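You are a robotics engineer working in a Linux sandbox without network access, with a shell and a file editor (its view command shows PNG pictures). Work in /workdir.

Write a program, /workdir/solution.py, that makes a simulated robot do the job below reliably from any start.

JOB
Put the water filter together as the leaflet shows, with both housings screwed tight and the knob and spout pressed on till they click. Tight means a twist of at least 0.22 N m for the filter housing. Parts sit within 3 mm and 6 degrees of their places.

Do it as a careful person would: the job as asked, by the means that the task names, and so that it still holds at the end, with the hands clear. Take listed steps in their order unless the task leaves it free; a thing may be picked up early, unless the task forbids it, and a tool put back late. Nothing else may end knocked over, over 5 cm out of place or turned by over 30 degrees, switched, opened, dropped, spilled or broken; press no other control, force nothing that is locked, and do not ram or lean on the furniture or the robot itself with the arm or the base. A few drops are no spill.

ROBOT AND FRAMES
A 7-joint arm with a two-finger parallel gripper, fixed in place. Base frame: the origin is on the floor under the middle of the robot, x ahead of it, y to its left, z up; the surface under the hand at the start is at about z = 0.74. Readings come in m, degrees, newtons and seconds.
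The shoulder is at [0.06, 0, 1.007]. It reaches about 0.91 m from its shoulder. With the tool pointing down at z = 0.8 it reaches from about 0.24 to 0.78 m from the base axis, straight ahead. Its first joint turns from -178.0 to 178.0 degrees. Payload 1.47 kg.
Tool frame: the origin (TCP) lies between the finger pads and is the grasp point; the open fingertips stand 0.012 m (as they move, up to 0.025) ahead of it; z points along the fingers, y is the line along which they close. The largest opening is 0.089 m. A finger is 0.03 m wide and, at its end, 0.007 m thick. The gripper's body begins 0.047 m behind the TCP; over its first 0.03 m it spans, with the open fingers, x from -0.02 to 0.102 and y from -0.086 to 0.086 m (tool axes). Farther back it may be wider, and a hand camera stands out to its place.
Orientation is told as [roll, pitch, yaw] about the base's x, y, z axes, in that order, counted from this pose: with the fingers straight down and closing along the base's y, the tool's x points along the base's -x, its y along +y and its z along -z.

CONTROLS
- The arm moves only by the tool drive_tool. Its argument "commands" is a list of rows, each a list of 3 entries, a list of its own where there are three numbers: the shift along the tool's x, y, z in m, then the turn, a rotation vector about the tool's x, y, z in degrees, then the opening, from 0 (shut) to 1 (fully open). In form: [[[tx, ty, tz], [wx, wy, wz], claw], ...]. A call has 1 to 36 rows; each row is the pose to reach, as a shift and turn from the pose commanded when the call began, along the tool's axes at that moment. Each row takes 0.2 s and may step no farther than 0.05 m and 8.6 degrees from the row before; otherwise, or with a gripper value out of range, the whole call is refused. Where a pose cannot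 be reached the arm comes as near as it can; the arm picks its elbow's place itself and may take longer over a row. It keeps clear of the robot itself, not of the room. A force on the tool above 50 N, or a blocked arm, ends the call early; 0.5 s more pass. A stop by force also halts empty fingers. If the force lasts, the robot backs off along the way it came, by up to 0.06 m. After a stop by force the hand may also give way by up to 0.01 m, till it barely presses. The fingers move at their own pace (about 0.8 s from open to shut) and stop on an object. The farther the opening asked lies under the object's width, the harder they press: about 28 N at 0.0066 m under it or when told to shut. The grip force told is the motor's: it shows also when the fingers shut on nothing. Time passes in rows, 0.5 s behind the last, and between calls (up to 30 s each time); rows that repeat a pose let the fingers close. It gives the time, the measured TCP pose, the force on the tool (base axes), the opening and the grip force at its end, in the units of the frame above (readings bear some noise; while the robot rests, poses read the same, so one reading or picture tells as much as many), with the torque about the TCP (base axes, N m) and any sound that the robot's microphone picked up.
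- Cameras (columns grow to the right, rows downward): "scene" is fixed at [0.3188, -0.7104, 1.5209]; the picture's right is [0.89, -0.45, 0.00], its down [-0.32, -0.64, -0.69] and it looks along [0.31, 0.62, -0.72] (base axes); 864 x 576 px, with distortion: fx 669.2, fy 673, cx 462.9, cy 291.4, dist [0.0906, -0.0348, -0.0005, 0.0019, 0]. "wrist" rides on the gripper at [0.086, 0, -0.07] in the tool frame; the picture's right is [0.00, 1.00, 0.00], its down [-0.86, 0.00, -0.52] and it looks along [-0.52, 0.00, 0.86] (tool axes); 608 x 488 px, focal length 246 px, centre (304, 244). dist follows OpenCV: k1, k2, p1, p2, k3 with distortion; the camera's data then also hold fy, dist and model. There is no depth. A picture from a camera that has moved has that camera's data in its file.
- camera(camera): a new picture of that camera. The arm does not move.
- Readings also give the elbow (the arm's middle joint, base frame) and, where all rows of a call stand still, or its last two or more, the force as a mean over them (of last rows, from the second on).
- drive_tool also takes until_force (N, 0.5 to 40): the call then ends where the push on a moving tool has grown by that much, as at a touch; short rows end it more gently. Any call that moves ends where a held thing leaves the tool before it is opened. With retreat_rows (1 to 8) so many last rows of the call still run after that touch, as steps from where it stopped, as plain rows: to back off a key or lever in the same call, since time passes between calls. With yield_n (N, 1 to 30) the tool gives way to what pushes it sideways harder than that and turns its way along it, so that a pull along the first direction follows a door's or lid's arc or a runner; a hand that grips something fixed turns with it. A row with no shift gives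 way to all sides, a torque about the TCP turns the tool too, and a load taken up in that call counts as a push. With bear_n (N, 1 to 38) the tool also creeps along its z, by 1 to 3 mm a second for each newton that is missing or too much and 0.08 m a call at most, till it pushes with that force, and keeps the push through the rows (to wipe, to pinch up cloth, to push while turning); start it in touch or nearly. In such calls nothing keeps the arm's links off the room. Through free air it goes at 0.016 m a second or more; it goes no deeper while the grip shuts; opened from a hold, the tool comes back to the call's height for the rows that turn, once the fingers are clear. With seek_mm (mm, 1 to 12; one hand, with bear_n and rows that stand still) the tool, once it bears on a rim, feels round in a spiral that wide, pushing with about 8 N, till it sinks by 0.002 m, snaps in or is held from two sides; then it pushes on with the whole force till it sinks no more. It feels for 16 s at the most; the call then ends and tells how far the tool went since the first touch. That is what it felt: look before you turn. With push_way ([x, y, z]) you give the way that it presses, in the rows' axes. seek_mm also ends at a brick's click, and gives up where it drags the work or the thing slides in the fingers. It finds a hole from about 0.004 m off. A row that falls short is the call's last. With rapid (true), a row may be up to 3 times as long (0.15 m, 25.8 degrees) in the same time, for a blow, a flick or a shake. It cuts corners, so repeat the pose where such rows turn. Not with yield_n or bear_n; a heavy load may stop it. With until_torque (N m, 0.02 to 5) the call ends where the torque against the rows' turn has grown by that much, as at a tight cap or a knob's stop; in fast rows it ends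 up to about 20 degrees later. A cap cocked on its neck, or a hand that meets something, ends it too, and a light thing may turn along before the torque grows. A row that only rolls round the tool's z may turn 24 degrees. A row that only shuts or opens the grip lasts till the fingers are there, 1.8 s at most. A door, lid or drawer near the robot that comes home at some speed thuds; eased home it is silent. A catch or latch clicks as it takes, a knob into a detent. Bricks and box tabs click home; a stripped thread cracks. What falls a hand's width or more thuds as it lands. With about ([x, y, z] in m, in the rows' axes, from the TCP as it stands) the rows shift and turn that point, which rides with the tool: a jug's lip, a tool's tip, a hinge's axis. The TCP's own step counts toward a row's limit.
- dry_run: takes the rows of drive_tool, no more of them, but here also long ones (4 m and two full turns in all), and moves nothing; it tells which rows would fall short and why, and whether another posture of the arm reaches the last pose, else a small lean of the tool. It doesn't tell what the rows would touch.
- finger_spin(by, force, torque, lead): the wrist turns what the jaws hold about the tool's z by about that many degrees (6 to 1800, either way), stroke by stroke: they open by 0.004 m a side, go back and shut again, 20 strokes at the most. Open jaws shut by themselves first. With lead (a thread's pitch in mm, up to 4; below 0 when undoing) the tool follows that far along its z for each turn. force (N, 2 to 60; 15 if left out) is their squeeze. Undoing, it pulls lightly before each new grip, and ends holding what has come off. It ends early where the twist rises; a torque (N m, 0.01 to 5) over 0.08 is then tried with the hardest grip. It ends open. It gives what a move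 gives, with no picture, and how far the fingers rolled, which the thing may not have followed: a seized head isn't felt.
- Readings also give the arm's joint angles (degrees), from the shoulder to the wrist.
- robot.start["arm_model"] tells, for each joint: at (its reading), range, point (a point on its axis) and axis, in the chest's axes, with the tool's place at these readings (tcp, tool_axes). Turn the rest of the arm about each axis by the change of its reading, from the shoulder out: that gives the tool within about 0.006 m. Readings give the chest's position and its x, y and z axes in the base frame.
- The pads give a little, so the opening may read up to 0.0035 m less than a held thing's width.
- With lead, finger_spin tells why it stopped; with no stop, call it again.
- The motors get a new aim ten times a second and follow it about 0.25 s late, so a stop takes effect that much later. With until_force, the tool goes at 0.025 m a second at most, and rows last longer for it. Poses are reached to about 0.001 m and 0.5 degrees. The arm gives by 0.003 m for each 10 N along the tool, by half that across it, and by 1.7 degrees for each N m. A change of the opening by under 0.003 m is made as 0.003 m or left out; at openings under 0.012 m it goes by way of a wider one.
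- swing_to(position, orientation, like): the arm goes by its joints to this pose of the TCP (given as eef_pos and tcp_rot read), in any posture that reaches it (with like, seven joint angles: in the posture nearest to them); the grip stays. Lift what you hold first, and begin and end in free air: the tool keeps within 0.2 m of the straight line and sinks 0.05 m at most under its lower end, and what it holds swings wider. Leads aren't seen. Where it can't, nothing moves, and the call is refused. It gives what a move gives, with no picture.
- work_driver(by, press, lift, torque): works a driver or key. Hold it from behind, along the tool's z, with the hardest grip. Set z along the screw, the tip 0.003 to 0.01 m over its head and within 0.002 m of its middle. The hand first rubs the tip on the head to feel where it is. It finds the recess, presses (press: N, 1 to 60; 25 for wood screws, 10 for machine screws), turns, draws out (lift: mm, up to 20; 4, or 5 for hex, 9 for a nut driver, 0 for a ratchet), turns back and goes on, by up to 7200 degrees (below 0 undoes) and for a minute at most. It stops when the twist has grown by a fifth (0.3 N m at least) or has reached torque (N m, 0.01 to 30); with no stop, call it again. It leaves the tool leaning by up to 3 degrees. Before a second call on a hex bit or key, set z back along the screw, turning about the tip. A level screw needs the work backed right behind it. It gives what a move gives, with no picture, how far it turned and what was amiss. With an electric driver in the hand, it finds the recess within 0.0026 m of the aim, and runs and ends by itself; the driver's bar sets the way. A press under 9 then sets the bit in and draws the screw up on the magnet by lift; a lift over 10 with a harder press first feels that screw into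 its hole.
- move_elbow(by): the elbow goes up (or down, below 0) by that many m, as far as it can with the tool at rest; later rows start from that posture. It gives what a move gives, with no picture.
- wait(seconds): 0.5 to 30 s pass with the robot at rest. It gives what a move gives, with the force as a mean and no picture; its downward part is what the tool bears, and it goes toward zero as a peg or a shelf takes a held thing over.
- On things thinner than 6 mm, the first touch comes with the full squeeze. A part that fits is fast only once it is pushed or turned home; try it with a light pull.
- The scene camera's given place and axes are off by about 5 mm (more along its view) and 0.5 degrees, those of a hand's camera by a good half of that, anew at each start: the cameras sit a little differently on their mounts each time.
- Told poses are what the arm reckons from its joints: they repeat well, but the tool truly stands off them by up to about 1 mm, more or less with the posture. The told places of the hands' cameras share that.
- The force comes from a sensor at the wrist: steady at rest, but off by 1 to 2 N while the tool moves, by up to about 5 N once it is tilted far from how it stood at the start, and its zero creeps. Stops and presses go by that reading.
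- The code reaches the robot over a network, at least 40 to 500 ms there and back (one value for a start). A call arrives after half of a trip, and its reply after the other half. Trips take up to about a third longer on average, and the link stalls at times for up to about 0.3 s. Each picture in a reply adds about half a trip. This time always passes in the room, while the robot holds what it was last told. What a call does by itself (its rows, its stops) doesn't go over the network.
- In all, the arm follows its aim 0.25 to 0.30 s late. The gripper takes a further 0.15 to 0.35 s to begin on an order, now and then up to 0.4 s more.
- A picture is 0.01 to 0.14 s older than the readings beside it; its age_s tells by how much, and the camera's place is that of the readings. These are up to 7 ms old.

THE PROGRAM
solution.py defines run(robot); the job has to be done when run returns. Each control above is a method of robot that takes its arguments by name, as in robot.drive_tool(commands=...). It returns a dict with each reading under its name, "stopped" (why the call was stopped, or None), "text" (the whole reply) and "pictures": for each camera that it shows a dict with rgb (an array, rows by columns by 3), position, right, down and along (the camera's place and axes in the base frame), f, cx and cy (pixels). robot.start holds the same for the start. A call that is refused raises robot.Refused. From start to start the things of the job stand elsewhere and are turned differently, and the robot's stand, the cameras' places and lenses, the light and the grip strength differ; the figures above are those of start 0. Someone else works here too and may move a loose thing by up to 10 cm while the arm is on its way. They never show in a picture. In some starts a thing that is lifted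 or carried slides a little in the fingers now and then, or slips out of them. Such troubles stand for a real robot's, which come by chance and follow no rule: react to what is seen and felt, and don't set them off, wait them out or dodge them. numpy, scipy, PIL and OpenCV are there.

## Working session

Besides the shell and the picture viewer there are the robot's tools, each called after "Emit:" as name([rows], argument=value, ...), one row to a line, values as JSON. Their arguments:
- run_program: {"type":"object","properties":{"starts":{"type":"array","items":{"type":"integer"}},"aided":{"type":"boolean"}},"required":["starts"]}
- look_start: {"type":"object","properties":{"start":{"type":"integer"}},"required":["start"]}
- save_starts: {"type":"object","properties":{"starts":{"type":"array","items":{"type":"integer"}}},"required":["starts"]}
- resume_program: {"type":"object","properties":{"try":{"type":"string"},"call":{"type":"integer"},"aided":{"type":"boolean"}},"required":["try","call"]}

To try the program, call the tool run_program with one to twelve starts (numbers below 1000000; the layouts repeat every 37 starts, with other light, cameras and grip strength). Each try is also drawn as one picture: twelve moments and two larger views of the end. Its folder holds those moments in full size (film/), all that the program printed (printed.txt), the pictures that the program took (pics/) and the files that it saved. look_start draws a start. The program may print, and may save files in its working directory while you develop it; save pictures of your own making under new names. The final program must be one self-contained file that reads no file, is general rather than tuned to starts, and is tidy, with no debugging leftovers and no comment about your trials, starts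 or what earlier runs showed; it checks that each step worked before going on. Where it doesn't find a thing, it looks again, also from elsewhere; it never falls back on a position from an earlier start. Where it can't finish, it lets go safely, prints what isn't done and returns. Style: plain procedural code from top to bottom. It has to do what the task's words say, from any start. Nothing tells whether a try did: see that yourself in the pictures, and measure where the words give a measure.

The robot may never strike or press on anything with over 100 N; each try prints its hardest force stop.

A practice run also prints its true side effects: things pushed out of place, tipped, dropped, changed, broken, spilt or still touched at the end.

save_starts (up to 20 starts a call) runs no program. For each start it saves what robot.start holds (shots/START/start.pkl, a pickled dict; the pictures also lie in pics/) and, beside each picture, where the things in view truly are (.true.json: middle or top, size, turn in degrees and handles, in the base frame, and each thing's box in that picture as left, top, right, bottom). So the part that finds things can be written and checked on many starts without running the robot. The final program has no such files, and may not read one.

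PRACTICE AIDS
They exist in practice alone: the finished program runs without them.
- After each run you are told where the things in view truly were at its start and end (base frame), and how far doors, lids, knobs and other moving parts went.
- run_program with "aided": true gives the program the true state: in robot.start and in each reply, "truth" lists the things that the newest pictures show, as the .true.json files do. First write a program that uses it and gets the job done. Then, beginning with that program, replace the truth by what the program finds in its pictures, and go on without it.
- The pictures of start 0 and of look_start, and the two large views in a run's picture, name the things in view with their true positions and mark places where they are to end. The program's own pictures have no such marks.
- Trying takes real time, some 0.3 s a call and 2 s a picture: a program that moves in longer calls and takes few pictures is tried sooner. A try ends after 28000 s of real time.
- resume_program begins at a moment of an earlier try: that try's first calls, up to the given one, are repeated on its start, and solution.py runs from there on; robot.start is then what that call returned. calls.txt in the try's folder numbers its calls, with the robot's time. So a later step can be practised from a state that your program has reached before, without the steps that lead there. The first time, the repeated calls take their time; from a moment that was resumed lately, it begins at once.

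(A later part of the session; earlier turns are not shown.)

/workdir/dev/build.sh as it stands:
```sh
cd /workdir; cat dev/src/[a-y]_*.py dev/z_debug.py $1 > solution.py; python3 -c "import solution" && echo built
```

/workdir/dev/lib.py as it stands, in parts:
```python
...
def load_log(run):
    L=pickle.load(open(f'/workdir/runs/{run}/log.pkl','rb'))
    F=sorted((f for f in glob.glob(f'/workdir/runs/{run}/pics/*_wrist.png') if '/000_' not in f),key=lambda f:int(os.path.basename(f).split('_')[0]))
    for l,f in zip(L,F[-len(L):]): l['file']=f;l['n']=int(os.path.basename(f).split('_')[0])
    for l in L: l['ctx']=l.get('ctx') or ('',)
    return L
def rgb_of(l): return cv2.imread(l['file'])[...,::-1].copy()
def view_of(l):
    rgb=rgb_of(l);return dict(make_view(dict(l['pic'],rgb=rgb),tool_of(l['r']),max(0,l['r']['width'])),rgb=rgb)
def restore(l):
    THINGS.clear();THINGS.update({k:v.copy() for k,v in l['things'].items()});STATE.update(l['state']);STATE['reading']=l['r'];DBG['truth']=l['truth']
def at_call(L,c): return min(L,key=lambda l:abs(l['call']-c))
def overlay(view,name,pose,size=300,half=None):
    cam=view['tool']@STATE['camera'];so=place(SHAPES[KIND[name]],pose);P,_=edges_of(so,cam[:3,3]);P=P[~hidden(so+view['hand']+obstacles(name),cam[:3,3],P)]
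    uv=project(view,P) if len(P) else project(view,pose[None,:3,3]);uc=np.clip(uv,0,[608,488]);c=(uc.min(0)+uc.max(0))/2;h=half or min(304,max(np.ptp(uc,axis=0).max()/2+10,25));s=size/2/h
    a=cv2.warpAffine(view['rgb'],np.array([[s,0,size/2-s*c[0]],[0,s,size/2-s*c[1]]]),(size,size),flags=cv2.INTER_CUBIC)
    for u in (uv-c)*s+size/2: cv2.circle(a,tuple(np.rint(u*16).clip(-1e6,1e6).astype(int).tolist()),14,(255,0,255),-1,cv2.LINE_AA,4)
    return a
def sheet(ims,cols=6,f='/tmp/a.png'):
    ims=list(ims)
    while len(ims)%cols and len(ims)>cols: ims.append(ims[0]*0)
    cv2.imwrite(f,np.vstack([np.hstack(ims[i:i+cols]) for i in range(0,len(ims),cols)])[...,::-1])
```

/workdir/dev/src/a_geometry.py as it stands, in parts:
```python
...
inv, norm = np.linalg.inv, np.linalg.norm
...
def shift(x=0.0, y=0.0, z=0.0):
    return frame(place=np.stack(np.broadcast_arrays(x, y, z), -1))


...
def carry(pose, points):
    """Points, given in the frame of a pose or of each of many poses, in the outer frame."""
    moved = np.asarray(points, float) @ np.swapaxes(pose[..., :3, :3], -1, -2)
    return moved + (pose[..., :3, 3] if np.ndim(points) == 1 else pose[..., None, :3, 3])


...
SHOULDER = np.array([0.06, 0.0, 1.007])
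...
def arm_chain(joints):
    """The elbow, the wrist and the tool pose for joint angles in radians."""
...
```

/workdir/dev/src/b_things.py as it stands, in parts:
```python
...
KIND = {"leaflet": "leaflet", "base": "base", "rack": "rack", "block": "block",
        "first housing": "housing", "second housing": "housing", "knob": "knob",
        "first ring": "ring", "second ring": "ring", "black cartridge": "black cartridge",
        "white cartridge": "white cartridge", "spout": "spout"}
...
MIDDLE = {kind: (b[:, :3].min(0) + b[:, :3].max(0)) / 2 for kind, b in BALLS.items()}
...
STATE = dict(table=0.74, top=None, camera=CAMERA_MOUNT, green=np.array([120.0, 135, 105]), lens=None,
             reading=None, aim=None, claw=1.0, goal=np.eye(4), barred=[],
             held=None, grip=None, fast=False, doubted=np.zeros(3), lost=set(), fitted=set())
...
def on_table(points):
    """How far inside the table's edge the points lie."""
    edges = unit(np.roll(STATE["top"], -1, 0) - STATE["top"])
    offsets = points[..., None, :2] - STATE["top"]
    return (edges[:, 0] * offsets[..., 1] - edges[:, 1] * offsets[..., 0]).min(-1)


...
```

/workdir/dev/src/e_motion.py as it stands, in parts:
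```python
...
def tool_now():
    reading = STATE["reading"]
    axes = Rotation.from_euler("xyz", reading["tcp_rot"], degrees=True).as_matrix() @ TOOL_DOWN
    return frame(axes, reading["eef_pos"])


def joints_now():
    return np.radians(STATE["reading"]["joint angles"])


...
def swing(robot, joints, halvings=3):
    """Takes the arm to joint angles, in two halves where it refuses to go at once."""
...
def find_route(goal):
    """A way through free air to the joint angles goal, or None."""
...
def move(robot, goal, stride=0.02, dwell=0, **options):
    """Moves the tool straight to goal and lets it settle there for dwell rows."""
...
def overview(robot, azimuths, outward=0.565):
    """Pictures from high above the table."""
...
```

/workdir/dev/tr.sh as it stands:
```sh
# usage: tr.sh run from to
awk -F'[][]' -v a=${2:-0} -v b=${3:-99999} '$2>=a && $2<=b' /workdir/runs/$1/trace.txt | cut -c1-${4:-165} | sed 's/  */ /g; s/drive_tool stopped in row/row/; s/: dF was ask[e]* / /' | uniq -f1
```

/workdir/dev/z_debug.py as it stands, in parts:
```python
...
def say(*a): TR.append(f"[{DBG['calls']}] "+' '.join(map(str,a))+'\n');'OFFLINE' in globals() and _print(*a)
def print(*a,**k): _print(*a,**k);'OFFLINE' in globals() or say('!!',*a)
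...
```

```bash
cd /workdir && ls runs | tail -20; cat dev/lib.py dev/mk.py dev/t_slide.py; cat /tmp/t15.py
```

```text
018_start3
018_start6
019_start0
019_start1
019_start18
019_start2
019_start21
019_start3
020_start3
021_start3
022_start3
023_start3
024_start10
024_start11
024_start12
024_start13
024_start4
024_start7
024_start8
024_start9
import sys,glob,os
OFFLINE=True
for _f in sorted(glob.glob('/workdir/dev/src/[a-y]_*.py'))+['/workdir/dev/z_debug.py']: exec(compile(open(_f).read(),_f,'exec'))
def tool_of(r): return frame(Rotation.from_euler('xyz',r['tcp_rot'],degrees=True).as_matrix()@TOOL_DOWN,r['eef_pos'])
def load_log(run):
    L=pickle.load(open(f'/workdir/runs/{run}/log.pkl','rb'))
    F=sorted((f for f in glob.glob(f'/workdir/runs/{run}/pics/*_wrist.png') if '/000_' not in f),key=lambda f:int(os.path.basename(f).split('_')[0]))
    for l,f in zip(L,F[-len(L):]): l['file']=f;l['n']=int(os.path.basename(f).split('_')[0])
    for l in L: l['ctx']=l.get('ctx') or ('',)
    return L
def rgb_of(l): return cv2.imread(l['file'])[...,::-1].copy()
def view_of(l):
    rgb=rgb_of(l);return dict(make_view(dict(l['pic'],rgb=rgb),tool_of(l['r']),max(0,l['r']['width'])),rgb=rgb)
def restore(l):
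    THINGS.clear();THINGS.update({k:v.copy() for k,v in l['things'].items()});STATE.update(l['state']);STATE['reading']=l['r'];DBG['truth']=l['truth']
def at_call(L,c): return min(L,key=lambda l:abs(l['call']-c))
def overlay(view,name,pose,size=300,half=None):
    cam=view['tool']@STATE['camera'];so=place(SHAPES[KIND[name]],pose);P,_=edges_of(so,cam[:3,3]);P=P[~hidden(so+view['hand']+obstacles(name),cam[:3,3],P)]
    uv=project(view,P) if len(P) else project(view,pose[None,:3,3]);uc=np.clip(uv,0,[608,488]);c=(uc.min(0)+uc.max(0))/2;h=half or min(304,max(np.ptp(uc,axis=0).max()/2+10,25));s=size/2/h
    a=cv2.warpAffine(view['rgb'],np.array([[s,0,size/2-s*c[0]],[0,s,size/2-s*c[1]]]),(size,size),flags=cv2.INTER_CUBIC)
    for u in (uv-c)*s+size/2: cv2.circle(a,tuple(np.rint(u*16).clip(-1e6,1e6).astype(int).tolist()),14,(255,0,255),-1,cv2.LINE_AA,4)
    return a
def sheet(ims,cols=6,f='/tmp/a.png'):
    ims=list(ims)
    while len(ims)%cols and len(ims)>cols: ims.append(ims[0]*0)
    cv2.imwrite(f,np.vstack([np.hstack(ims[i:i+cols]) for i in range(0,len(ims),cols)])[...,::-1])
"""python3 dev/mk.py RUN CALL body.py : solution.py that restores the state of a camera call and runs test(robot)"""
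import sys,pickle,base64,os
run,call,body=sys.argv[1],int(sys.argv[2]),sys.argv[3]
L=pickle.load(open(f'/workdir/runs/{run}/log.pkl','rb'));l=min(L,key=lambda l:abs(l['call']-call));print('resume at call',l['call'],l['ctx'])
blob=base64.b64encode(pickle.dumps(dict(things=l['things'],state=l['state'],r=l['r'],call=l['call']))).decode()
open('/tmp/extra.py','w').write(open(body).read()+f'''
def _run(robot):
    import base64
    l=pickle.loads(base64.b64decode("{blob}"));THINGS.update(l['things']);STATE.update({{k:v for k,v in l['state'].items() if k in STATE}})
    STATE['fast']=STATE['fast'] is True;STATE['reading']=l['r'];DBG['calls']=l['call'];rest(robot)
    try: test(robot)
    finally: _print(''.join(TR))
''')
os.system('bash /workdir/dev/build.sh /tmp/extra.py')
exec(open('/workdir/dev/lib.py').read())
import collections
def cases(step=1):
    out=[]
    for run in sorted(os.listdir('runs')):
        if run<'018' or run[:3] in('020','021','022','023') or not os.path.exists(f'runs/{run}/trace.txt'): continue
        L=load_log(run);nom=None
        for l in L:
            if l['ctx'][0]!='check_hold' or not l['state']['held']: nom=None;continue
            n,h=l['state']['held'];nom=h if nom is None else nom
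            if (run,l['call']) in(('024_start10',158),('024_start10',161),('024_start8',154),('024_start9',68)): continue
            out.append((run,l,n,nom))
    return out[::step]
def evaluate(est,kinds,scale=0.5,step=1,verbose=False):
    R=collections.defaultdict(list);rng=np.random.default_rng(1)
    for run,l,n,nom in cases(step):
        k=KIND[n].split()[-1] if 'cart' not in n else n
        if k.split()[-1] not in kinds: continue
        restore(l);v=make_view(dict(l['pic'],rgb=rgb_of(l)),tool_now(),opening_now(),scale)
        for slid in (0,1):
            a=rng.uniform(0,6.28);r=rng.uniform(0.003,0.008)*slid
            h=est(n,v,shift(r*np.cos(a),0,r*np.sin(a))@nom)
            e=(inv(nom)@h)[:3,3]*1e3;R[k,slid].append((np.hypot(*e[:2]),abs(e[2]),angle_between(h[:3,2],nom[:3,2])))
            if verbose and (np.hypot(*e[:2])>3 or abs(e[2])>5): print(run,l['call'],n,slid,np.round(e,1))
    for k in sorted(R):
        a=np.array(R[k]);print(f"{k[0]:16s} slid={k[1]} n={len(a)} aside",np.round(np.percentile(a[:,0],[50,90,100]),1),'along',np.round(np.percentile(a[:,1],[50,90,100]),1),'tilt',np.round(a[:,2].max(),1))
exec(open('/workdir/dev/t_slide.py').read())
def estA(n,v,h):
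    tool=v['tool'];res=[]
    for x,z in [(0,0)]+[(0.006*np.cos(a),0.006*np.sin(a)) for a in np.arange(6)*np.pi/3]:
        pose,met=fit(n,[v],tool@shift(x,0,z)@h,(4,0.2,4,0.1,0.1,0.1),tool[:3,:3],windows=(4,3,2,2))
        res.append((met-0.008*gap_between(pose,tool@h)[0],pose))
    return inv(tool)@max(res,key=lambda r:r[0])[1]
evaluate(estA,sys.argv[1].split(','),float(sys.argv[2]))
```

```bash
cd /workdir && ls runs/024* | head -40; grep -n "left the fingers\|left the tool\|TAKEN\|!!" runs/024*/trace.txt runs/019*/trace.txt | cut -c1-220 | head -60
```

```text
runs/024_start10:
calls.txt
film
film.png
log.pkl
pics
printed.txt
solution.py
trace.txt

runs/024_start11:
calls.txt
film
film.png
log.pkl
pics
printed.txt
solution.py
trace.txt

runs/024_start12:
calls.txt
film
film.png
log.pkl
pics
printed.txt
solution.py
trace.txt

runs/024_start13:
calls.txt
film
film.png
log.pkl
pics
printed.txt
solution.py
trace.txt

runs/024_start10/trace.txt:30:[158] hold met 0.63/0.63 w 0.0367 d [-4.   0.1  2.8  0.  -0.1  0. ] TAKEN [-4.   0.1  2.8  0.  -0.1  0. ] err [ 0.3 -0.3 -0.1] true tilt 0 yaw -75.0
runs/024_start10/trace.txt:32:[161] hold met 0.66/0.66 w 0.0367 d [-0.8  0.1  1.6  0.  -0.   0. ] TAKEN [-0.8  0.1  1.6  0.  -0.   0. ] err [-0.1 -0.4 -1.7] true tilt 0 yaw -75.0
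runs/024_start10/trace.txt:43:[205] hold met 0.62/0.62 w 0.0367 d [-0.8  0.1  0.6  0.  -0.1  0. ] TAKEN [-0.8  0.1  0.6  0.  -0.1  0. ] err [-0.2 -1.5 -0.5] true tilt 0 yaw -91.0
runs/024_start10/trace.txt:67:[314] hold met 0.62/0.62 w 0.056 d [-3.1 -0.1  3.2 -0.1  2.3  0. ] TAKEN [-3.1 -0.1  3.2 -0.1  2.3  0. ] err [ 1.2  2.  -3.4] true tilt 90 yaw 54.0
runs/024_start10/trace.txt:107:[489] hold met 0.34/0.51 w 0.0088 d [-0.7  0.   0.5  0.  -0.5 -0. ] TAKEN [ 0.2  0.2 15.5  0.1 11.3  0. ] err [  0.6  -1.9 -15.6] true tilt 92 yaw -88.0
runs/024_start10/trace.txt:109:[490]     swing_to the held thing left the tool; the commanded pose is now the measured o  z=0.8539 F=[-4.3, -3.6, -16.9] w=0.0
runs/024_start10/trace.txt:110:[490] !! trying again: the held thing left the tool; the commanded pose is now the measured one
runs/024_start10/trace.txt:130:[596] !! the filter is put together
runs/024_start10/trace.txt:131:[596] !! cpu 80 pics 93
runs/024_start11/trace.txt:66:[296] hold met 0.62/0.62 w 0.0559 d [-1.9  0.   3.6 -0.1  1.5  0.1] TAKEN [-1.9  0.   3.6 -0.1  1.5  0.1] err [ 1.5 -0.1 -1.5] true tilt 90 yaw -51.0
runs/024_start11/trace.txt:126:[533] !! the filter is put together
runs/024_start11/trace.txt:127:[533] !! cpu 75 pics 84
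runs/024_start12/trace.txt:31:[150] hold met 0.65/0.65 w 0.0372 d [1.3 0.2 0.5 0.2 0.1 0. ] TAKEN [1.3 0.2 0.5 0.2 0.1 0. ] err [-0.4 -0.2 -0.2] true tilt 1 yaw 78.0
runs/024_start12/trace.txt:53:[236] hold met 0.42/0.57 w 0.0556 d [-0.7  0.  -2.2 -0.1 -1.4 -0.2] TAKEN [-3.2  0.1 -1.6  0.  -0.4  0. ] err [ 0.4 -0.7 -1.3] true tilt 1 yaw 161.0
runs/024_start12/trace.txt:68:[296]     swing_to the held thing left the tool; the commanded pose is now the measured o {'heard': 'thud'} z=0.8991 F=[1.2, -0.7, -0.6] w=0.0115
runs/024_start12/trace.txt:69:[296] !! trying again: the held thing left the tool; the commanded pose is now the measured one
runs/024_start12/trace.txt:75:[335] !! trying again: no grip on the first housing can be found
runs/024_start12/trace.txt:80:[344] !! trying again: no grip on the first housing can be found
runs/024_start12/trace.txt:85:[353] !! trying again: no grip on the first housing can be found
runs/024_start12/trace.txt:90:[361] !! trying again: no grip on the first housing can be found
runs/024_start12/trace.txt:95:[369] !! trying again: no grip on the first housing can be found
runs/024_start12/trace.txt:100:[378] !! trying again: no grip on the first housing can be found
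runs/024_start12/trace.txt:105:[387] !! trying again: no grip on the first housing can be found
runs/024_start12/trace.txt:110:[396] !! trying again: no grip on the first housing can be found
runs/024_start12/trace.txt:115:[406] !! trying again: no grip on the first housing can be found
runs/024_start12/trace.txt:120:[415] !! trying again: no grip on the first housing can be found
runs/024_start12/trace.txt:125:[424] !! trying again: no grip on the first housing can be found
runs/024_start12/trace.txt:130:[433] !! trying again: no grip on the first housing can be found
runs/024_start12/trace.txt:135:[443] !! trying again: no grip on the first housing can be found
runs/024_start12/trace.txt:140:[453] !! trying again: no grip on the first housing can be found
runs/024_start12/trace.txt:145:[462] !! trying again: no grip on the first housing can be found
runs/024_start12/trace.txt:147:[468] !! not done: inner housing, knob, spout
runs/024_start12/trace.txt:148:[468] !! cpu 81 pics 93
runs/024_start13/trace.txt:40:[190] hold met 0.58/0.58 w 0.038 d [-0.8  0.1  0.6  0.  -0.2  0. ] TAKEN [-0.8  0.1  0.6  0.  -0.2  0. ] err [-1.2  0.2  0.7] true tilt 0 yaw -33.0
runs/024_start13/trace.txt:99:[414] hold met 0.52/0.63 w 0.0088 d [ 1.1  0.1  0.   0.  -2.   0.1] TAKEN [-1.5  0.1 21.4  0.  14.8  0.1] err [  0.9   1.3 -18.7] true tilt 95 yaw 50.0
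runs/024_start13/trace.txt:131:[537] !! trying again: the part does not go in
runs/024_start13/trace.txt:134:[547] hold met 0.51/0.55 w 0.0088 d [-0.2  0.1  2.2  0.   1.5  0. ] TAKEN [-0.2  0.1  2.2  0.   1.5  0. ] err [  2.    1.7 -20.2] true tilt 110 yaw -146.0
runs/024_start13/trace.txt:164:[681] !! the filter is put together
runs/024_start13/trace.txt:165:[681] !! cpu 77 pics 86
runs/024_start4/trace.txt:50:[218] !! trying again: no free way for the arm
runs/024_start4/trace.txt:114:[495] !! the filter is put together
runs/024_start4/trace.txt:115:[495] !! cpu 69 pics 81
runs/024_start7/trace.txt:105:[470] !! trying again: the hand met something on its way to the spout
runs/024_start7/trace.txt:124:[561] !! the filter is put together
runs/024_start7/trace.txt:125:[561] !! cpu 75 pics 84
runs/024_start8/trace.txt:8:[67]     swing_to the held thing left the tool; the commanded pose is now the measured o {'heard': 'thud'} z=0.9684 F=[-2.4, 5.3, 1.0] w=0.0
runs/024_start8/trace.txt:9:[67] !! trying again: the held thing left the tool; the commanded pose is now the measured one
runs/024_start8/trace.txt:31:[154] hold met 0.44/0.59 w 0.0544 d [1.6 0.  2.3 0.  1.7 0. ] TAKEN [ 1.9  0.1  3.   0.2 -0.4  0.3] err [ 0.4 -0.7 -0.6] true tilt 1 yaw -13.0
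runs/024_start8/trace.txt:91:[449] !! not done: outer ring, inner ring, white cartridge, black cartridge, outer housing, inner housing, knob, spout
runs/024_start8/trace.txt:92:[449] !! cpu 50 pics 62
runs/024_start9/trace.txt:6:[68] !! trying again: the first ring has left the fingers
runs/024_start9/trace.txt:121:[530] !! the filter is put together
runs/024_start9/trace.txt:122:[530] !! cpu 68 pics 87
runs/019_start0/trace.txt:31:[152] hold met 0.63/0.63 w 0.0367 d [ 0.6  0.  -0.2  0.   0.3 -0. ] TAKEN [ 0.6  0.  -0.2  0.   0.3 -0. ] err [-0.8 -0.2  0.1] true tilt 0 yaw 167.0
runs/019_start0/trace.txt:71:[298] hold met 0.66/0.66 w 0.0562 d [-2.8 -0.   3.9  0.   1.7 -0. ] TAKEN [-2.8 -0.   3.9  0.   1.7 -0. ] err [ 1.6 -1.  -3.1] true tilt 90 yaw 10.0
runs/019_start0/trace.txt:105:[441] !! trying again: the hand met something on its way to the spout
runs/019_start0/trace.txt:109:[461] !! trying again: the hand met something on its way to the spout
runs/019_start0/trace.txt:113:[481] !! trying again: the hand met something on its way to the spout
runs/019_start0/trace.txt:117:[501] !! trying again: the hand met something on its way to the spout
runs/019_start0/trace.txt:121:[521] !! trying again: the hand met something on its way to the spout
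```

```bash
cd /workdir && bash dev/tr.sh 024_start12 255 336; echo; bash dev/tr.sh 024_start8 0 450 | head -60; echo; bash dev/tr.sh 024_start10 470 520; sed -n 285,298p runs/024_start12/calls.txt | cut -c1-250
```

```text
[261] finger_spin {'fingers rolled': 540.0} z=0.9175 F=[-0.3, 0.5, 0.0] w=0.0475
[262] finger_spin the twist at the wrist rose to the torque asked for {'fingers rolled': 520.0} z=0.9132 F=[0.0, 0.4, 0.1] w=0.0475
[274] inspect 2s second housing at [0.5901 0.1419 0.8331] tilt 0.6 err [-0.1 -0.1 -2.3] true tilt 0 yaw 158.0
[274] is_at True [ 0.3 -1.4 0.6] 
[274] ===== housing True t=554
[283] inspect 2s first housing at [0.7555 0.4288 0.7675] tilt 90.0 err [-0.2 0.1 -0.5] true tilt 90 yaw 133.0
[283] plan first housing seat=True 0s cost 2.86 w 0.056/0.072 lean 90 tcp [14.572 0. 57. ] tilt 30 yz -0.50 xz -0.00 spare 0.024
[292] picked met 0.51 w 0.0559 dz 0.1
[294] hold met 0.57/0.57 w 0.0559 d [ 0.1 -0. -0.6 0. -0.1 -0.2] err [-0.5 0. -0.6] true tilt 90 yaw 42.0
[294] place seat=True 1s tilt 90 yz 0.00 xz 1.00 spare 0.256
[296] swing_to the held thing left the tool; the commanded pose is now the measured o {'heard': 'thud'} z=0.8991 F=[1.2, -0.7, -0.6] w=0.0115
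[296] !! trying again: the held thing left the tool; the commanded pose is now the measured one
[299] find_missing first housing ['first housing']
[335] inspect 6s first housing at [0.8701 0.6119 0.7675] tilt 90.0 err [-0.1 -0.2 -0.5] true tilt 90 yaw -147.0
[335] plan first housing seat=True 0s None
[335] plan first housing seat=False 0s None
[335] !! trying again: no grip on the first housing can be found

[45] survey 25s missing [] base [0.5899 0.1002 0.7402] 0.0
[54] inspect 1s first ring at [ 0.5411 -0.1496 0.7542] tilt 0.0 err [0.1 0.4 0.2] true tilt 0 yaw -89.0
[54] plan first ring seat=True 0s cost 0.58 w 0.011/0.022 lean 0 tcp [ 0. 22.4 27.8465] tilt 0 yz -0.00 xz -0.00 spare 0.217
[61] row 11 z=0.7774 F=[-0.6, 0.0, 1.2] w=0.022
[64] picked met 0.81 w 0.0101 dz -1.6
[66] hold met 0.81/0.81 w 0.0101 d [-0.8 0.5 0.2 0.2 -0.5 -0. ] err [0.2 0.1 0. ] true tilt 0 yaw -91.0
[66] place seat=True 0s tilt 1 yz 0.00 xz 0.01 spare 0.141
[67] swing_to the held thing left the tool; the commanded pose is now the measured o {'heard': 'thud'} z=0.9684 F=[-2.4, 5.3, 1.0] w=0.0
[67] !! trying again: the held thing left the tool; the commanded pose is now the measured one
[77] inspect 1s second ring at [ 0.5409 -0.2291 0.7542] tilt 0.0 err [-0.1 -0.1 0.2] true tilt 0 yaw -89.0
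[77] plan second ring seat=True 0s cost 0.57 w 0.011/0.022 lean 0 tcp [ 0. 22.4 27.8465] tilt 0 yz -0.00 xz -0.00 spare 0.192
[85] row 8 z=0.7773 F=[0.0, -0.3, 0.8] w=0.0216
[88] picked met 0.83 w 0.0101 dz -1.8
[90] hold met 0.77/0.77 w 0.0101 d [-0.9 0.5 0.4 0.1 -0.4 -0. ] err [-0.6 -0. -0.1] true tilt 0 yaw -91.0
[90] place seat=True 0s tilt 0 yz 0.00 xz 0.01 spare 0.133
[94] hold met 0.77/0.77 w 0.0101 d [ 0. 0. 0.4 -0.3 -0.7 -0. ] err [-1.1 0.4 -0.8] true tilt 1 yaw -116.0
[97] row 22 z=0.8191 F=[-0.4, 0.4, 0.4] w=0.0101
[97] lowered [-0.1 -0.4 -3.5] F [-0.4, 0.4, 0.4]
[116] track: moved 20.0 second housing at [0.7041 0.2236 0.7681] tilt 90.0 err [0.1 0.2 0.1] true tilt 90 yaw 3.0
[116] inspect 3s second ring at [0.7252 0.1156 0.7472] tilt 10.1 err [ 0.2 -0.4 0.2] true tilt 170 yaw 16.0
[116] plan second ring seat=True 0s None
[116] plan second ring seat=False 0s None
[116] plan second ring seat=True 0s cost 0.15 w 0.011/0.022 lean 0 tcp [ 0. 22.4 27.8465] tilt 10 yz 0.18 xz 0.00 spare 0.070
[116] plan second ring seat=True 0s cost 0.45 w 0.011/0.022 lean 0 tcp [ 0. 22.4 27.8465] tilt 10 yz 0.03 xz 0.17 spare 0.082
[125] inspect 1s spout at [0.6991 0.0577 0.7512] tilt 93.6 err [ 0.3 -0.1 -0.1] true tilt 94 yaw 66.0
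[136] inspect 2s second housing at [0.7043 0.2229 0.7681] tilt 90.0 err [ 0.4 -0.4 0.1] true tilt 90 yaw 3.0
[136] plan second housing seat=False 0s cost 1.61 w 0.056/0.072 lean 60 tcp [12.6197 0. 39.786 ] tilt 31 yz 0.17 xz -0.49 spare 0.042
[146] picked met 0.61 w 0.0554 dz -0.7
[148] hold met 0.52/0.55 w 0.0554 d [ 0. -0.1 -0. -0.1 0.1 -0.1] err [ 0.2 -0.8 1.3] true tilt 90 yaw 3.0
[148] place seat=False 1s tilt 60 yz 0.00 xz 0.87 spare 0.248
[154] hold met 0.44/0.59 w 0.0544 d [1.6 0. 2.3 0. 1.7 0. ] TAKEN [ 1.9 0.1 3. 0.2 -0.4 0.3] err [ 0.4 -0.7 -0.6] true tilt 1 yaw -13.0
[158] row 20 z=0.7787 F=[0.4, -2.9, 0.8] w=0.0544
[158] lowered [-0.1 -0. -0.7] F [0.4, -2.9, 0.8]
[169] inspect 1s second ring at [0.7251 0.1156 0.7471] tilt 10.1 err [ 0.1 -0.4 0.1] true tilt 170 yaw 16.0
[169] plan second ring seat=True 0s cost 0.47 w 0.011/0.022 lean 0 tcp [ 0. 22.4 27.8465] tilt 10 yz 0.03 xz 0.17 spare 0.079
[180] picked met 0.86 w 0.0104 dz -2.5
[182] hold met 0.82/0.82 w 0.0104 d [-0.1 0.2 0.3 -0.4 -1. -0. ] err [-0.3 -0. -0.2] true tilt 170 yaw 16.0
[182] place seat=True 0s tilt 1 yz -0.01 xz 0.02 spare 0.156
[186] hold met 0.82/0.82 w 0.0104 d [ 0. 0.1 0.1 0.1 -0.3 0. ] err [-0.3 -0.5 0. ] true tilt 178 yaw 40.0
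[189] row 21 z=0.8191 F=[-0.3, 0.1, 0.2] w=0.0104
[189] lowered [ 0.3 0.8 -2.3] F [-0.3, 0.1, 0.2]
[199] inspect 1s second ring at [0.5901 0.1926 0.7683] tilt 6.6 err [ 0.1 0.6 -1.7] true tilt 0 yaw -119.0
[199] is_at False [ 0.4 -1.9 6.6] 
[206] row 10 z=0.8036 F=[-1.3, -0.5, 1.1] w=0.0428
[209] row 13 z=0.7989 F=[-0.4, -0.1, 0.7] w=0.0482
[219] inspect 1s second ring at [0.5899 0.1922 0.774 ] tilt 1.9 
[219] is_at False [0.1 3.7 1.9] 
[226] row 11 z=0.8016 F=[1.5, 0.9, -1.9] w=0.0436
[229] row 14 z=0.7994 F=[2.6, -15.9, 27.7] w=0.0504
[240] inspect 1s second ring at [0.5904 0.1922 0.7736] tilt 1.1 err [ 0.4 0.2 -0.4] true tilt 180 yaw 28.0
[240] is_at False [0.7 3.4 1.1] 
[246] row 10 z=0.8036 F=[-0.7, 0.0, 1.3] w=0.0425
[249] row 13 z=0.7989 F=[-0.4, -0.3, 0.3] w=0.0482
[260] inspect 1s second ring at [0.5903 0.1923 0.7736] tilt 1.0 err [-0.7 0.3 -0.4] true tilt 180 yaw 28.0
[260] is_at False [0.7 3.3 1. ] 
[268] row 10 z=0.8038 F=[-0.8, -0.1, 0.6] w=0.0425
[271] row 13 z=0.7992 F=[-0.6, 0.0, 1.3] w=0.0482
[282] inspect 1s second ring at [0.5907 0.1925 0.7737] tilt 0.9 
[282] is_at False [1.1 3.5 1. ] 
[288] row 10 z=0.8032 F=[0.2, 0.3, -0.1] w=0.0428

[476] inspect 2s spout at [0.4837 0.2644 0.7491] tilt 90.9 err [ 0.4 -1.4 -0.5] true tilt 91 yaw -81.0
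[476] plan spout seat=True 1s cost 2.24 w 0.009/0.025 lean 70 tcp [-5.1153 19.0907 82.016 ] tilt 22 yz -0.11 xz -0.35 spare 0.285
[487] picked met 0.58 w 0.0088 dz 0.3
[489] hold met 0.34/0.51 w 0.0088 d [-0.7 0. 0.5 0. -0.5 -0. ] TAKEN [ 0.2 0.2 15.5 0.1 11.3 0. ] err [ 0.6 -1.9 -15.6] true tilt 92 yaw -88.0
[489] place seat=True 0s tilt 59 yz 0.00 xz 0.85 spare 0.085
[490] swing_to the held thing left the tool; the commanded pose is now the measured o z=0.8539 F=[-4.3, -3.6, -16.9] w=0.0
[490] !! trying again: the held thing left the tool; the commanded pose is now the measured one
[493] find_missing spout ['spout']
[511] inspect 3s spout at [0.4857 0.2623 0.75 ] tilt 94.3 err [-0.3 -0.4 -1.2] true tilt 94 yaw -133.0
[511] plan spout seat=True 1s cost 1.95 w 0.028/0.044 lean 30 tcp [ 0. 16.6594 48.1882] tilt 64 yz -0.04 xz 0.90 spare 0.319
285 573.2 s swing_to
286 575.1 s swing_to
287 576.3 s wait
288 576.5 s camera
289 578.5 s drive_tool
290 581.9 s drive_tool
291 583.8 s drive_tool
292 586.4 s drive_tool
293 587.6 s wait
294 587.9 s camera
295 591.1 s swing_to
296 592.6 s swing_to
297 593.9 s wait
298 596.1 s drive_tool
```

View /workdir/runs/024_start12/film.png

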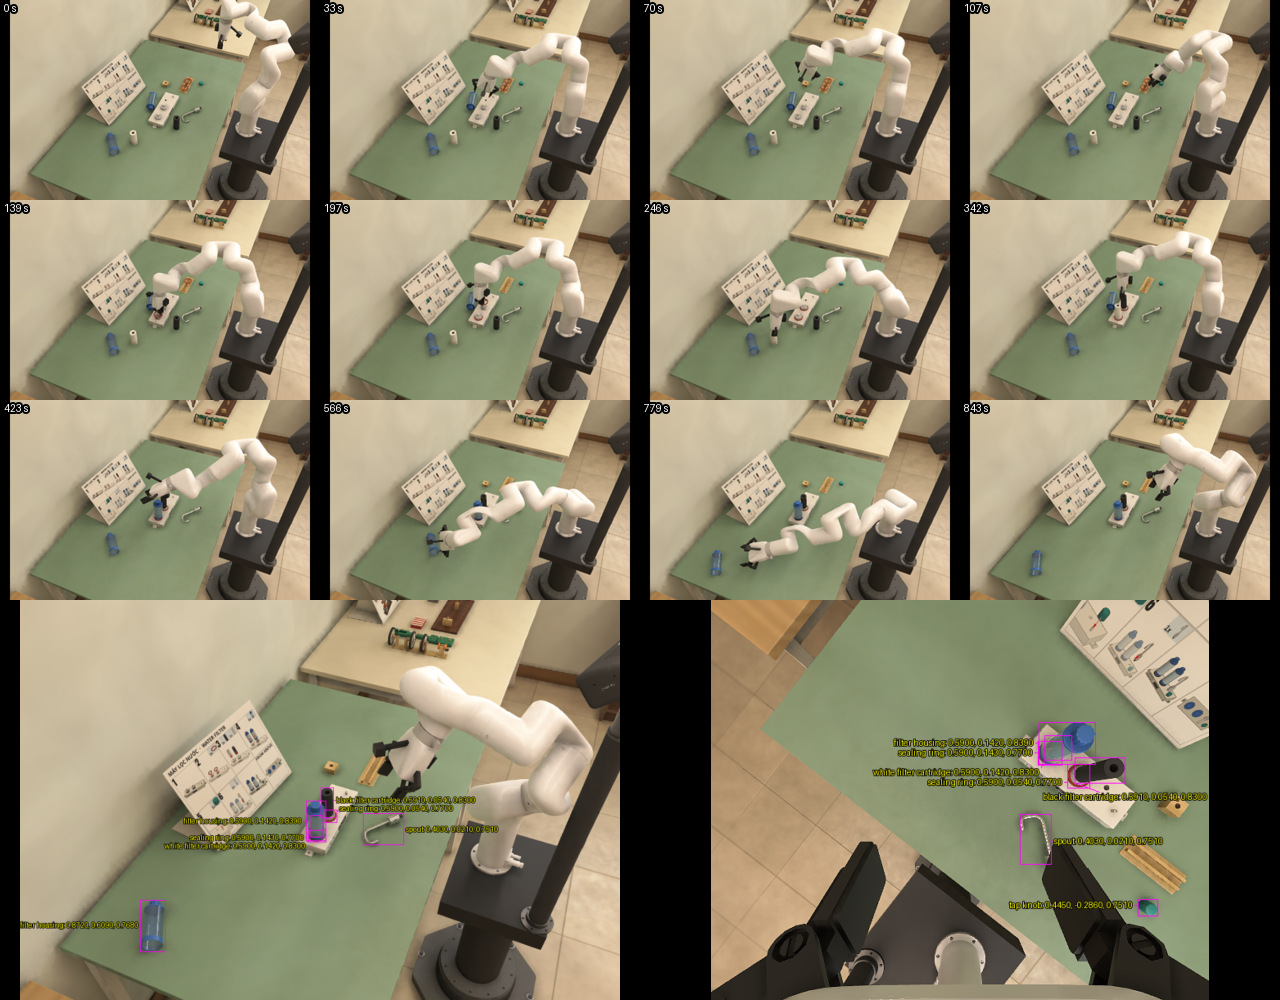

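```bash
cd /workdir && cat > /tmp/b1.py <<'EOF'
def test(robot):
    overview(robot,[-30],0.5)
    s=1
    for d in (0.02,0.05,0.1,0.15,0.2,0.3,0.5,0.8,1.2):
        q=joints_now();q[0]+=d*s;s=-s;t=STATE['reading']['time_s'];p=tool_now()[:3,3];w=time.time()
        swing(robot,q);say('q1',d,round(STATE['reading']['time_s']-t,2),round(norm(tool_now()[:3,3]-p),3),round(time.time()-w,2))
    for d in (0.1,0.3,0.8,1.2):
        q=joints_now();q[6]+=d*s;s=-s;t=STATE['reading']['time_s'];p=tool_now()[:3,3];w=time.time()
        swing(robot,q);say('q7',d,round(STATE['reading']['time_s']-t,2),round(norm(tool_now()[:3,3]-p),3),round(time.time()-w,2))
    t=STATE['reading']['time_s'];w=time.time();move(robot,shift(y=0.2)@STATE['aim'],0.006);say('rows',round(STATE['reading']['time_s']-t,2),round(time.time()-w,2))
EOF
python3 dev/mk.py 024_start12 10 /tmp/b1.py
```

```text
built
resume at call 9 ('survey',)
```

Emit:
resume_program(try="runs/024_start12", call=9)

```text
start 12: the program ran to its end; ended at 50 s after 19 calls; force stops 0; side effects: none; picture: runs/025_start12/film.png
truly, at the start (base frame, m): sealing ring middle [0.54, -0.195, 0.754], turned -90.0 degrees; white filter cartridge middle [0.65, 0.357, 0.787], turned 82.0 degrees; sealing ring middle [0.542, -0.27, 0.754], turned -88.0 degrees; black filter cartridge middle [0.461, 0.155, 0.787], turned 35.0 degrees; filter housing middle [0.69, 0.035, 0.768], turned -29.0 degrees; filter housing middle [0.758, 0.426, 0.768], turned 133.0 degrees; spout middle [0.403, 0.021, 0.751], turned 87.0 degrees; tap knob middle [0.445, -0.286, 0.751], turned -38.0 degrees
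truly, at the end (base frame, m): white filter cartridge middle [0.65, 0.357, 0.787], turned 82.0 degrees; black filter cartridge middle [0.461, 0.155, 0.787], turned 35.0 degrees; filter housing middle [0.69, 0.035, 0.768], turned -29.0 degrees; filter housing middle [0.758, 0.426, 0.768], turned 133.0 degrees; spout middle [0.403, 0.021, 0.751], turned 87.0 degrees; tap knob middle [0.445, -0.286, 0.751], turned -38.0 degrees
[15] q1 0.02 1.4 0.007 0.52
[16] q1 0.05 1.1 0.017 0.47
[17] q1 0.1 1.0 0.036 0.46
[18] q1 0.15 1.2 0.053 0.48
[19] q1 0.2 1.2 0.072 0.72
[20] q1 0.3 1.3 0.107 0.58
[21] q1 0.5 2.3 0.174 0.93
[22] q1 0.8 2.7 0.276 1.09
[23] q1 1.2 2.3 0.401 1.26
[24] q7 0.1 1.1 0.001 0.5
[25] q7 0.3 1.5 0.0 0.6
[26] q7 0.8 1.8 0.001 0.76
[27] q7 1.2 2.3 0.001 1.18
[28] rows 8.4 3.35

cpu 0 pics 1
```

```bash
cd /workdir && cat > /tmp/t20.py <<'EOF'
exec(open('/workdir/dev/lib.py').read())
import collections
R=collections.defaultdict(list)
for run in sorted(os.listdir('runs')):
    if run[:3] not in('019','024'): continue
    L=load_log(run)
    for a,b in zip(L,L[1:]):
        if a['ctx'][0]=='check_hold' and b['ctx'][0]=='check_hold' and a['state']['held'] and b['state']['held']:
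            restore(a);STATE['barred']=[];n,h=STATE['held']
            r=find_route(np.radians(b['r']['joint angles']))
            if r is None: print('none');continue
            path=np.vstack([np.linspace(p,q,30) for p,q in zip(r,r[1:])]);P=carry(arm_chain(path)[2]@h,MIDDLE[KIND[n]])
            L_=norm(np.diff(P,axis=0),axis=1).sum()
            R[KIND[n].split()[-1]].append((len(r),P[:,2].max()-0.74,L_,norm(P[-1]-P[0]),sum(np.abs(q-p).max() for p,q in zip(r,r[1:])),on_table(P).min(),norm((P-SHOULDER)[:,:2],axis=1).max()))
for k,v in R.items():
    print(k);print(np.round(np.array(v),2)[np.argsort([-x[1] for x in v])][:9]);print('median',np.median(v,0))
EOF
python3 /tmp/t20.py
```

```text
none
ring
[[3.   0.26 0.6  0.34 1.26 0.34 0.71]
 [3.   0.25 0.58 0.34 0.95 0.34 0.66]
 [3.   0.24 0.57 0.35 0.96 0.33 0.64]
 [3.   0.24 0.56 0.35 0.79 0.33 0.62]
 [3.   0.23 0.64 0.43 1.04 0.33 0.61]
 [3.   0.23 0.57 0.35 0.98 0.33 0.61]
 [3.   0.23 0.55 0.34 0.83 0.33 0.63]
 [3.   0.23 0.63 0.43 1.47 0.33 0.59]
 [3.   0.23 0.55 0.34 0.85 0.33 0.59]]
median [3.     0.224  0.5377 0.3433 0.8517 0.3342 0.6153]
cartridge
[[3.   0.43 0.7  0.23 1.05 0.35 0.67]
 [3.   0.41 0.67 0.23 0.85 0.25 0.6 ]
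 [4.   0.39 0.64 0.2  1.13 0.34 0.62]
 [3.   0.38 0.62 0.22 1.09 0.36 0.58]
 [3.   0.38 0.65 0.27 0.91 0.32 0.55]
 [3.   0.29 0.5  0.27 0.68 0.21 0.66]
 [3.   0.27 0.44 0.24 1.13 0.34 0.72]
 [4.   0.23 0.33 0.17 1.61 0.26 0.54]
 [3.   0.21 0.22 0.11 0.63 0.29 0.78]]
median [3.     0.1967 0.3036 0.2    0.7487 0.3176 0.6218]
housing
[[3.   0.5  0.84 0.25 2.93 0.3  0.8 ]
 [4.   0.48 0.84 0.36 2.61 0.26 0.59]
 [4.   0.47 1.47 0.39 5.52 0.25 0.82]
 [4.   0.47 0.81 0.24 3.62 0.29 0.73]
 [4.   0.47 0.94 0.4  2.9  0.33 0.64]
 [4.   0.46 0.81 0.39 2.24 0.31 0.69]
 [4.   0.4  0.81 0.2  2.49 0.27 0.75]
 [4.   0.37 0.67 0.22 2.37 0.27 0.82]
 [4.   0.36 0.68 0.27 2.94 0.22 0.65]]
median [4.     0.3572 0.6748 0.2672 2.4837 0.2802 0.7247]
knob
[[4.   0.45 0.89 0.14 5.16 0.23 0.64]
 [3.   0.21 0.47 0.28 0.89 0.22 0.55]
 [3.   0.2  0.33 0.15 0.93 0.37 0.64]
 [3.   0.15 0.48 0.32 1.66 0.21 0.87]
 [3.   0.14 0.2  0.12 0.72 0.37 0.71]
 [3.   0.14 0.18 0.09 0.49 0.37 0.64]
 [3.   0.14 0.22 0.12 0.55 0.25 0.59]
 [3.   0.13 0.35 0.28 1.14 0.31 0.78]
 [3.   0.13 0.37 0.3  0.95 0.29 0.68]]
median [3.     0.137  0.3724 0.2751 0.9495 0.2984 0.6841]
spout
[[5.   0.47 0.79 0.11 3.79 0.32 0.54]
 [5.   0.47 1.01 0.34 3.16 0.18 0.63]
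 [3.   0.47 0.99 0.38 2.82 0.23 0.57]
 [4.   0.39 0.94 0.51 2.7  0.14 0.6 ]
 [4.   0.37 0.97 0.39 3.16 0.28 0.61]
 [4.   0.37 0.75 0.36 2.13 0.25 0.68]
 [3.   0.36 0.61 0.16 2.14 0.31 0.59]
 [5.   0.36 0.92 0.38 3.36 0.23 0.54]
 [3.   0.34 0.72 0.2  2.48 0.3  0.71]]
median [4.     0.3136 0.7488 0.3474 2.6978 0.2592 0.6124]
```

```bash
cd /workdir && grep -l "left the" runs/*/trace.txt runs/*/printed.txt 2>/dev/null; for r in $(grep -l "left the" runs/*/trace.txt); do echo $r; grep -B5 -A4 "!! .*left the" $r | cut -c1-170 | grep -v "^--" | head -24; done 2>/dev/null | head -90
```

```text
runs/018_start1/trace.txt
runs/019_start1/trace.txt
runs/024_start10/trace.txt
runs/024_start12/trace.txt
runs/024_start8/trace.txt
runs/024_start9/trace.txt
runs/008_start0/printed.txt
runs/018_start1/printed.txt
runs/019_start1/printed.txt
runs/024_start10/printed.txt
runs/024_start12/printed.txt
runs/024_start8/printed.txt
runs/024_start9/printed.txt
runs/018_start1/trace.txt
[69]     drive_tool stopped in row 10: dF was ask  z=0.7776 F=[-0.5, 0.2, 1.0] w=0.022
[72] picked met 0.88 w 0.0109 dz -1.4
[74] hold met 0.83/0.83 w 0.0109 d [-0.2  0.5  0.2  0.3 -0.6 -0. ]  err [-0.2 -0.1 -0.3] true tilt 0 yaw -90.0
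[74] place seat=True 0s tilt 1 yz 0.00 xz 0.01 spare 0.129
[75]     swing_to the held thing left the tool; the commanded pose is now the measured o {'heard': 'thud'} z=0.8857 F=[-0.2, -0.3, -0.2] w=0.0
[75] !! ring: the held thing left the tool; the commanded pose is now the measured one
[94] inspect 2s second ring at [ 0.6716 -0.3783  0.7419] tilt 0.0 
[94] plan second ring seat=True 0s cost 1.36 w 0.011/0.022 lean 0 tcp [ 0.     22.4    27.8465] tilt 0 yz 0.00 xz -0.00 spare 0.025
[101]     drive_tool stopped in row 10: dF was ask  z=0.7653 F=[-0.2, -0.1, 0.7] w=0.022
[104] picked met 0.92 w 0.0096 dz -1.3
runs/019_start1/trace.txt
[281]   is_at True [ 0.3 -0.6  0.4] 
[281] ===== housing True t=623
[292] inspect 1s second housing at [0.7356 0.3155 0.7676] tilt 90.0 err [ 0.7 -0.1 -0.4] true tilt 90 yaw -104.0
[292] plan second housing seat=True 0s cost 1.82 w 0.056/0.072 lean 80 tcp [15.9134  0.     26.1671] tilt 22 yz 0.34 xz -0.16 spare 0.040
[300]     drive_tool stopped in row 8: the held thing left the tool; the commanded pose is   z=0.8219 F=[0.2, 0.2, 0.2] w=0.0443
[300] !! trying again: stopped in row 8: the held thing left the tool; the commanded pose is now the measured one
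[303] find_missing second housing ['second housing']
[324] inspect 4s second housing at [0.861  0.268  0.7676] tilt 90.0 err [ 1.2 -0.6 -0.4] true tilt 90 yaw 164.0
[324] plan second housing seat=True 0s None
[324] plan second housing seat=False 0s None
runs/024_start10/trace.txt
[476] plan spout seat=True 1s cost 2.24 w 0.009/0.025 lean 70 tcp [-5.1153 19.0907 82.016 ] tilt 22 yz -0.11 xz -0.35 spare 0.285
[487] picked met 0.58 w 0.0088 dz 0.3
[489] hold met 0.34/0.51 w 0.0088 d [-0.7  0.   0.5  0.  -0.5 -0. ] TAKEN [ 0.2  0.2 15.5  0.1 11.3  0. ] err [  0.6  -1.9 -15.6] true tilt 92 yaw -88.0
[489] place seat=True 0s tilt 59 yz 0.00 xz 0.85 spare 0.085
[490]     swing_to the held thing left the tool; the commanded pose is now the measured o  z=0.8539 F=[-4.3, -3.6, -16.9] w=0.0
[490] !! trying again: the held thing left the tool; the commanded pose is now the measured one
[493] find_missing spout ['spout']
[511] inspect 3s spout at [0.4857 0.2623 0.75  ] tilt 94.3 err [-0.3 -0.4 -1.2] true tilt 94 yaw -133.0
[511] plan spout seat=True 1s cost 1.95 w 0.028/0.044 lean 30 tcp [ 0.     16.6594 48.1882] tilt 64 yz -0.04 xz 0.90 spare 0.319
[522] picked met 0.49 w 0.028 dz 0.1
runs/024_start12/trace.txt
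[283] plan first housing seat=True 0s cost 2.86 w 0.056/0.072 lean 90 tcp [14.572  0.    57.   ] tilt 30 yz -0.50 xz -0.00 spare 0.024
[292] picked met 0.51 w 0.0559 dz 0.1
[294] hold met 0.57/0.57 w 0.0559 d [ 0.1 -0.  -0.6  0.  -0.1 -0.2]  err [-0.5  0.  -0.6] true tilt 90 yaw 42.0
[294] place seat=True 1s tilt 90 yz 0.00 xz 1.00 spare 0.256
[296]     swing_to the held thing left the tool; the commanded pose is now the measured o {'heard': 'thud'} z=0.8991 F=[1.2, -0.7, -0.6] w=0.0115
[296] !! trying again: the held thing left the tool; the commanded pose is now the measured one
[299] find_missing first housing ['first housing']
[335] inspect 6s first housing at [0.8701 0.6119 0.7675] tilt 90.0 err [-0.1 -0.2 -0.5] true tilt 90 yaw -147.0
[335] plan first housing seat=True 0s None
[335] plan first housing seat=False 0s None
runs/024_start8/trace.txt
[61]     drive_tool stopped in row 11: dF was ask  z=0.7774 F=[-0.6, 0.0, 1.2] w=0.022
[64] picked met 0.81 w 0.0101 dz -1.6
[66] hold met 0.81/0.81 w 0.0101 d [-0.8  0.5  0.2  0.2 -0.5 -0. ]  err [0.2 0.1 0. ] true tilt 0 yaw -91.0
[66] place seat=True 0s tilt 1 yz 0.00 xz 0.01 spare 0.141
[67]     swing_to the held thing left the tool; the commanded pose is now the measured o {'heard': 'thud'} z=0.9684 F=[-2.4, 5.3, 1.0] w=0.0
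[67] !! trying again: the held thing left the tool; the commanded pose is now the measured one
[77] inspect 1s second ring at [ 0.5409 -0.2291  0.7542] tilt 0.0 err [-0.1 -0.1  0.2] true tilt 0 yaw -89.0
[77] plan second ring seat=True 0s cost 0.57 w 0.011/0.022 lean 0 tcp [ 0.     22.4    27.8465] tilt 0 yz -0.00 xz -0.00 spare 0.192
[85]     drive_tool stopped in row 8: dF was aske  z=0.7773 F=[0.0, -0.3, 0.8] w=0.0216
[88] picked met 0.83 w 0.0101 dz -1.8
runs/024_start9/trace.txt
[47] survey 25s missing [] base [0.5899 0.1498 0.7397] -0.2
[55] inspect 1s first ring at [ 0.5392 -0.0977  0.7537] tilt 0.0 err [ 0.2  0.3 -0.3] true tilt 0 yaw -90.0
[55] plan first ring seat=True 0s cost 0.62 w 0.011/0.022 lean 0 tcp [ 0.     22.4    27.8465] tilt 0 yz -0.00 xz -0.00 spare 0.234
[63]     drive_tool stopped in row 9: dF was aske  z=0.7773 F=[0.1, -0.5, 1.1] w=0.022
[66] picked met 0.86 w 0.0049 dz -1.4
[68] !! trying again: the first ring has left the fingers
[77] inspect 1s second ring at [ 0.5399 -0.1852  0.7537] tilt 0.0 err [-0.1 -0.2 -0.3] true tilt 0 yaw -90.0
[77] plan second ring seat=True 0s cost 0.59 w 0.011/0.022 lean 0 tcp [ 0.     22.4    27.8465] tilt 0 yz -0.00 xz -0.00 spare 0.207
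[85]     drive_tool stopped in row 8: dF was aske  z=0.7773 F=[0.0, -0.5, 1.4] w=0.022
[88] picked met 0.81 w 0.0095 dz -1.4
```

```bash
cd /workdir && cat > /tmp/t21.py <<'EOF'
exec(open('/workdir/dev/lib.py').read())
L=load_log('024_start10');l=at_call(L,489);restore(l);v=view_of(l);n,h=STATE['held']
a=overlay(v,n,tool_now()@h,480,260)
ims=[a]
for c in (483,511):
    l=at_call(L,c);ims.append(cv2.resize(rgb_of(l),(480,480)))
sheet(ims,3)
l=at_call(L,489);print(l['r']['eef_pos'],l['r']['joint angles']);print([(t['name'],t['centre']) for t in l['truth']])
l=at_call(L,496);print(l['r']['eef_pos'],l['r']['joint angles'])
EOF
python3 /tmp/t21.py
```

```text
[0.4722, 0.291, 0.8122] [39.7, 13.8, -3.5, 133.3, -39.2, 19.7, -123.9]
[('sealing ring', [0.69, 0.142, 0.77]), ('white filter cartridge', [0.69, 0.142, 0.83]), ('sealing ring', [0.69, 0.055, 0.77]), ('black filter cartridge', [0.69, 0.054, 0.83]), ('filter housing', [0.69, 0.054, 0.839]), ('filter housing', [0.69, 0.142, 0.839]), ('spout', [0.482, 0.27, 0.79]), ('tap knob', [0.672, -0.06, 0.779])]
[0.3417, 0.3127, 1.1436] [46.9, -34.3, 0.6, 131.2, 1.2, 51.7, -0.9]
```

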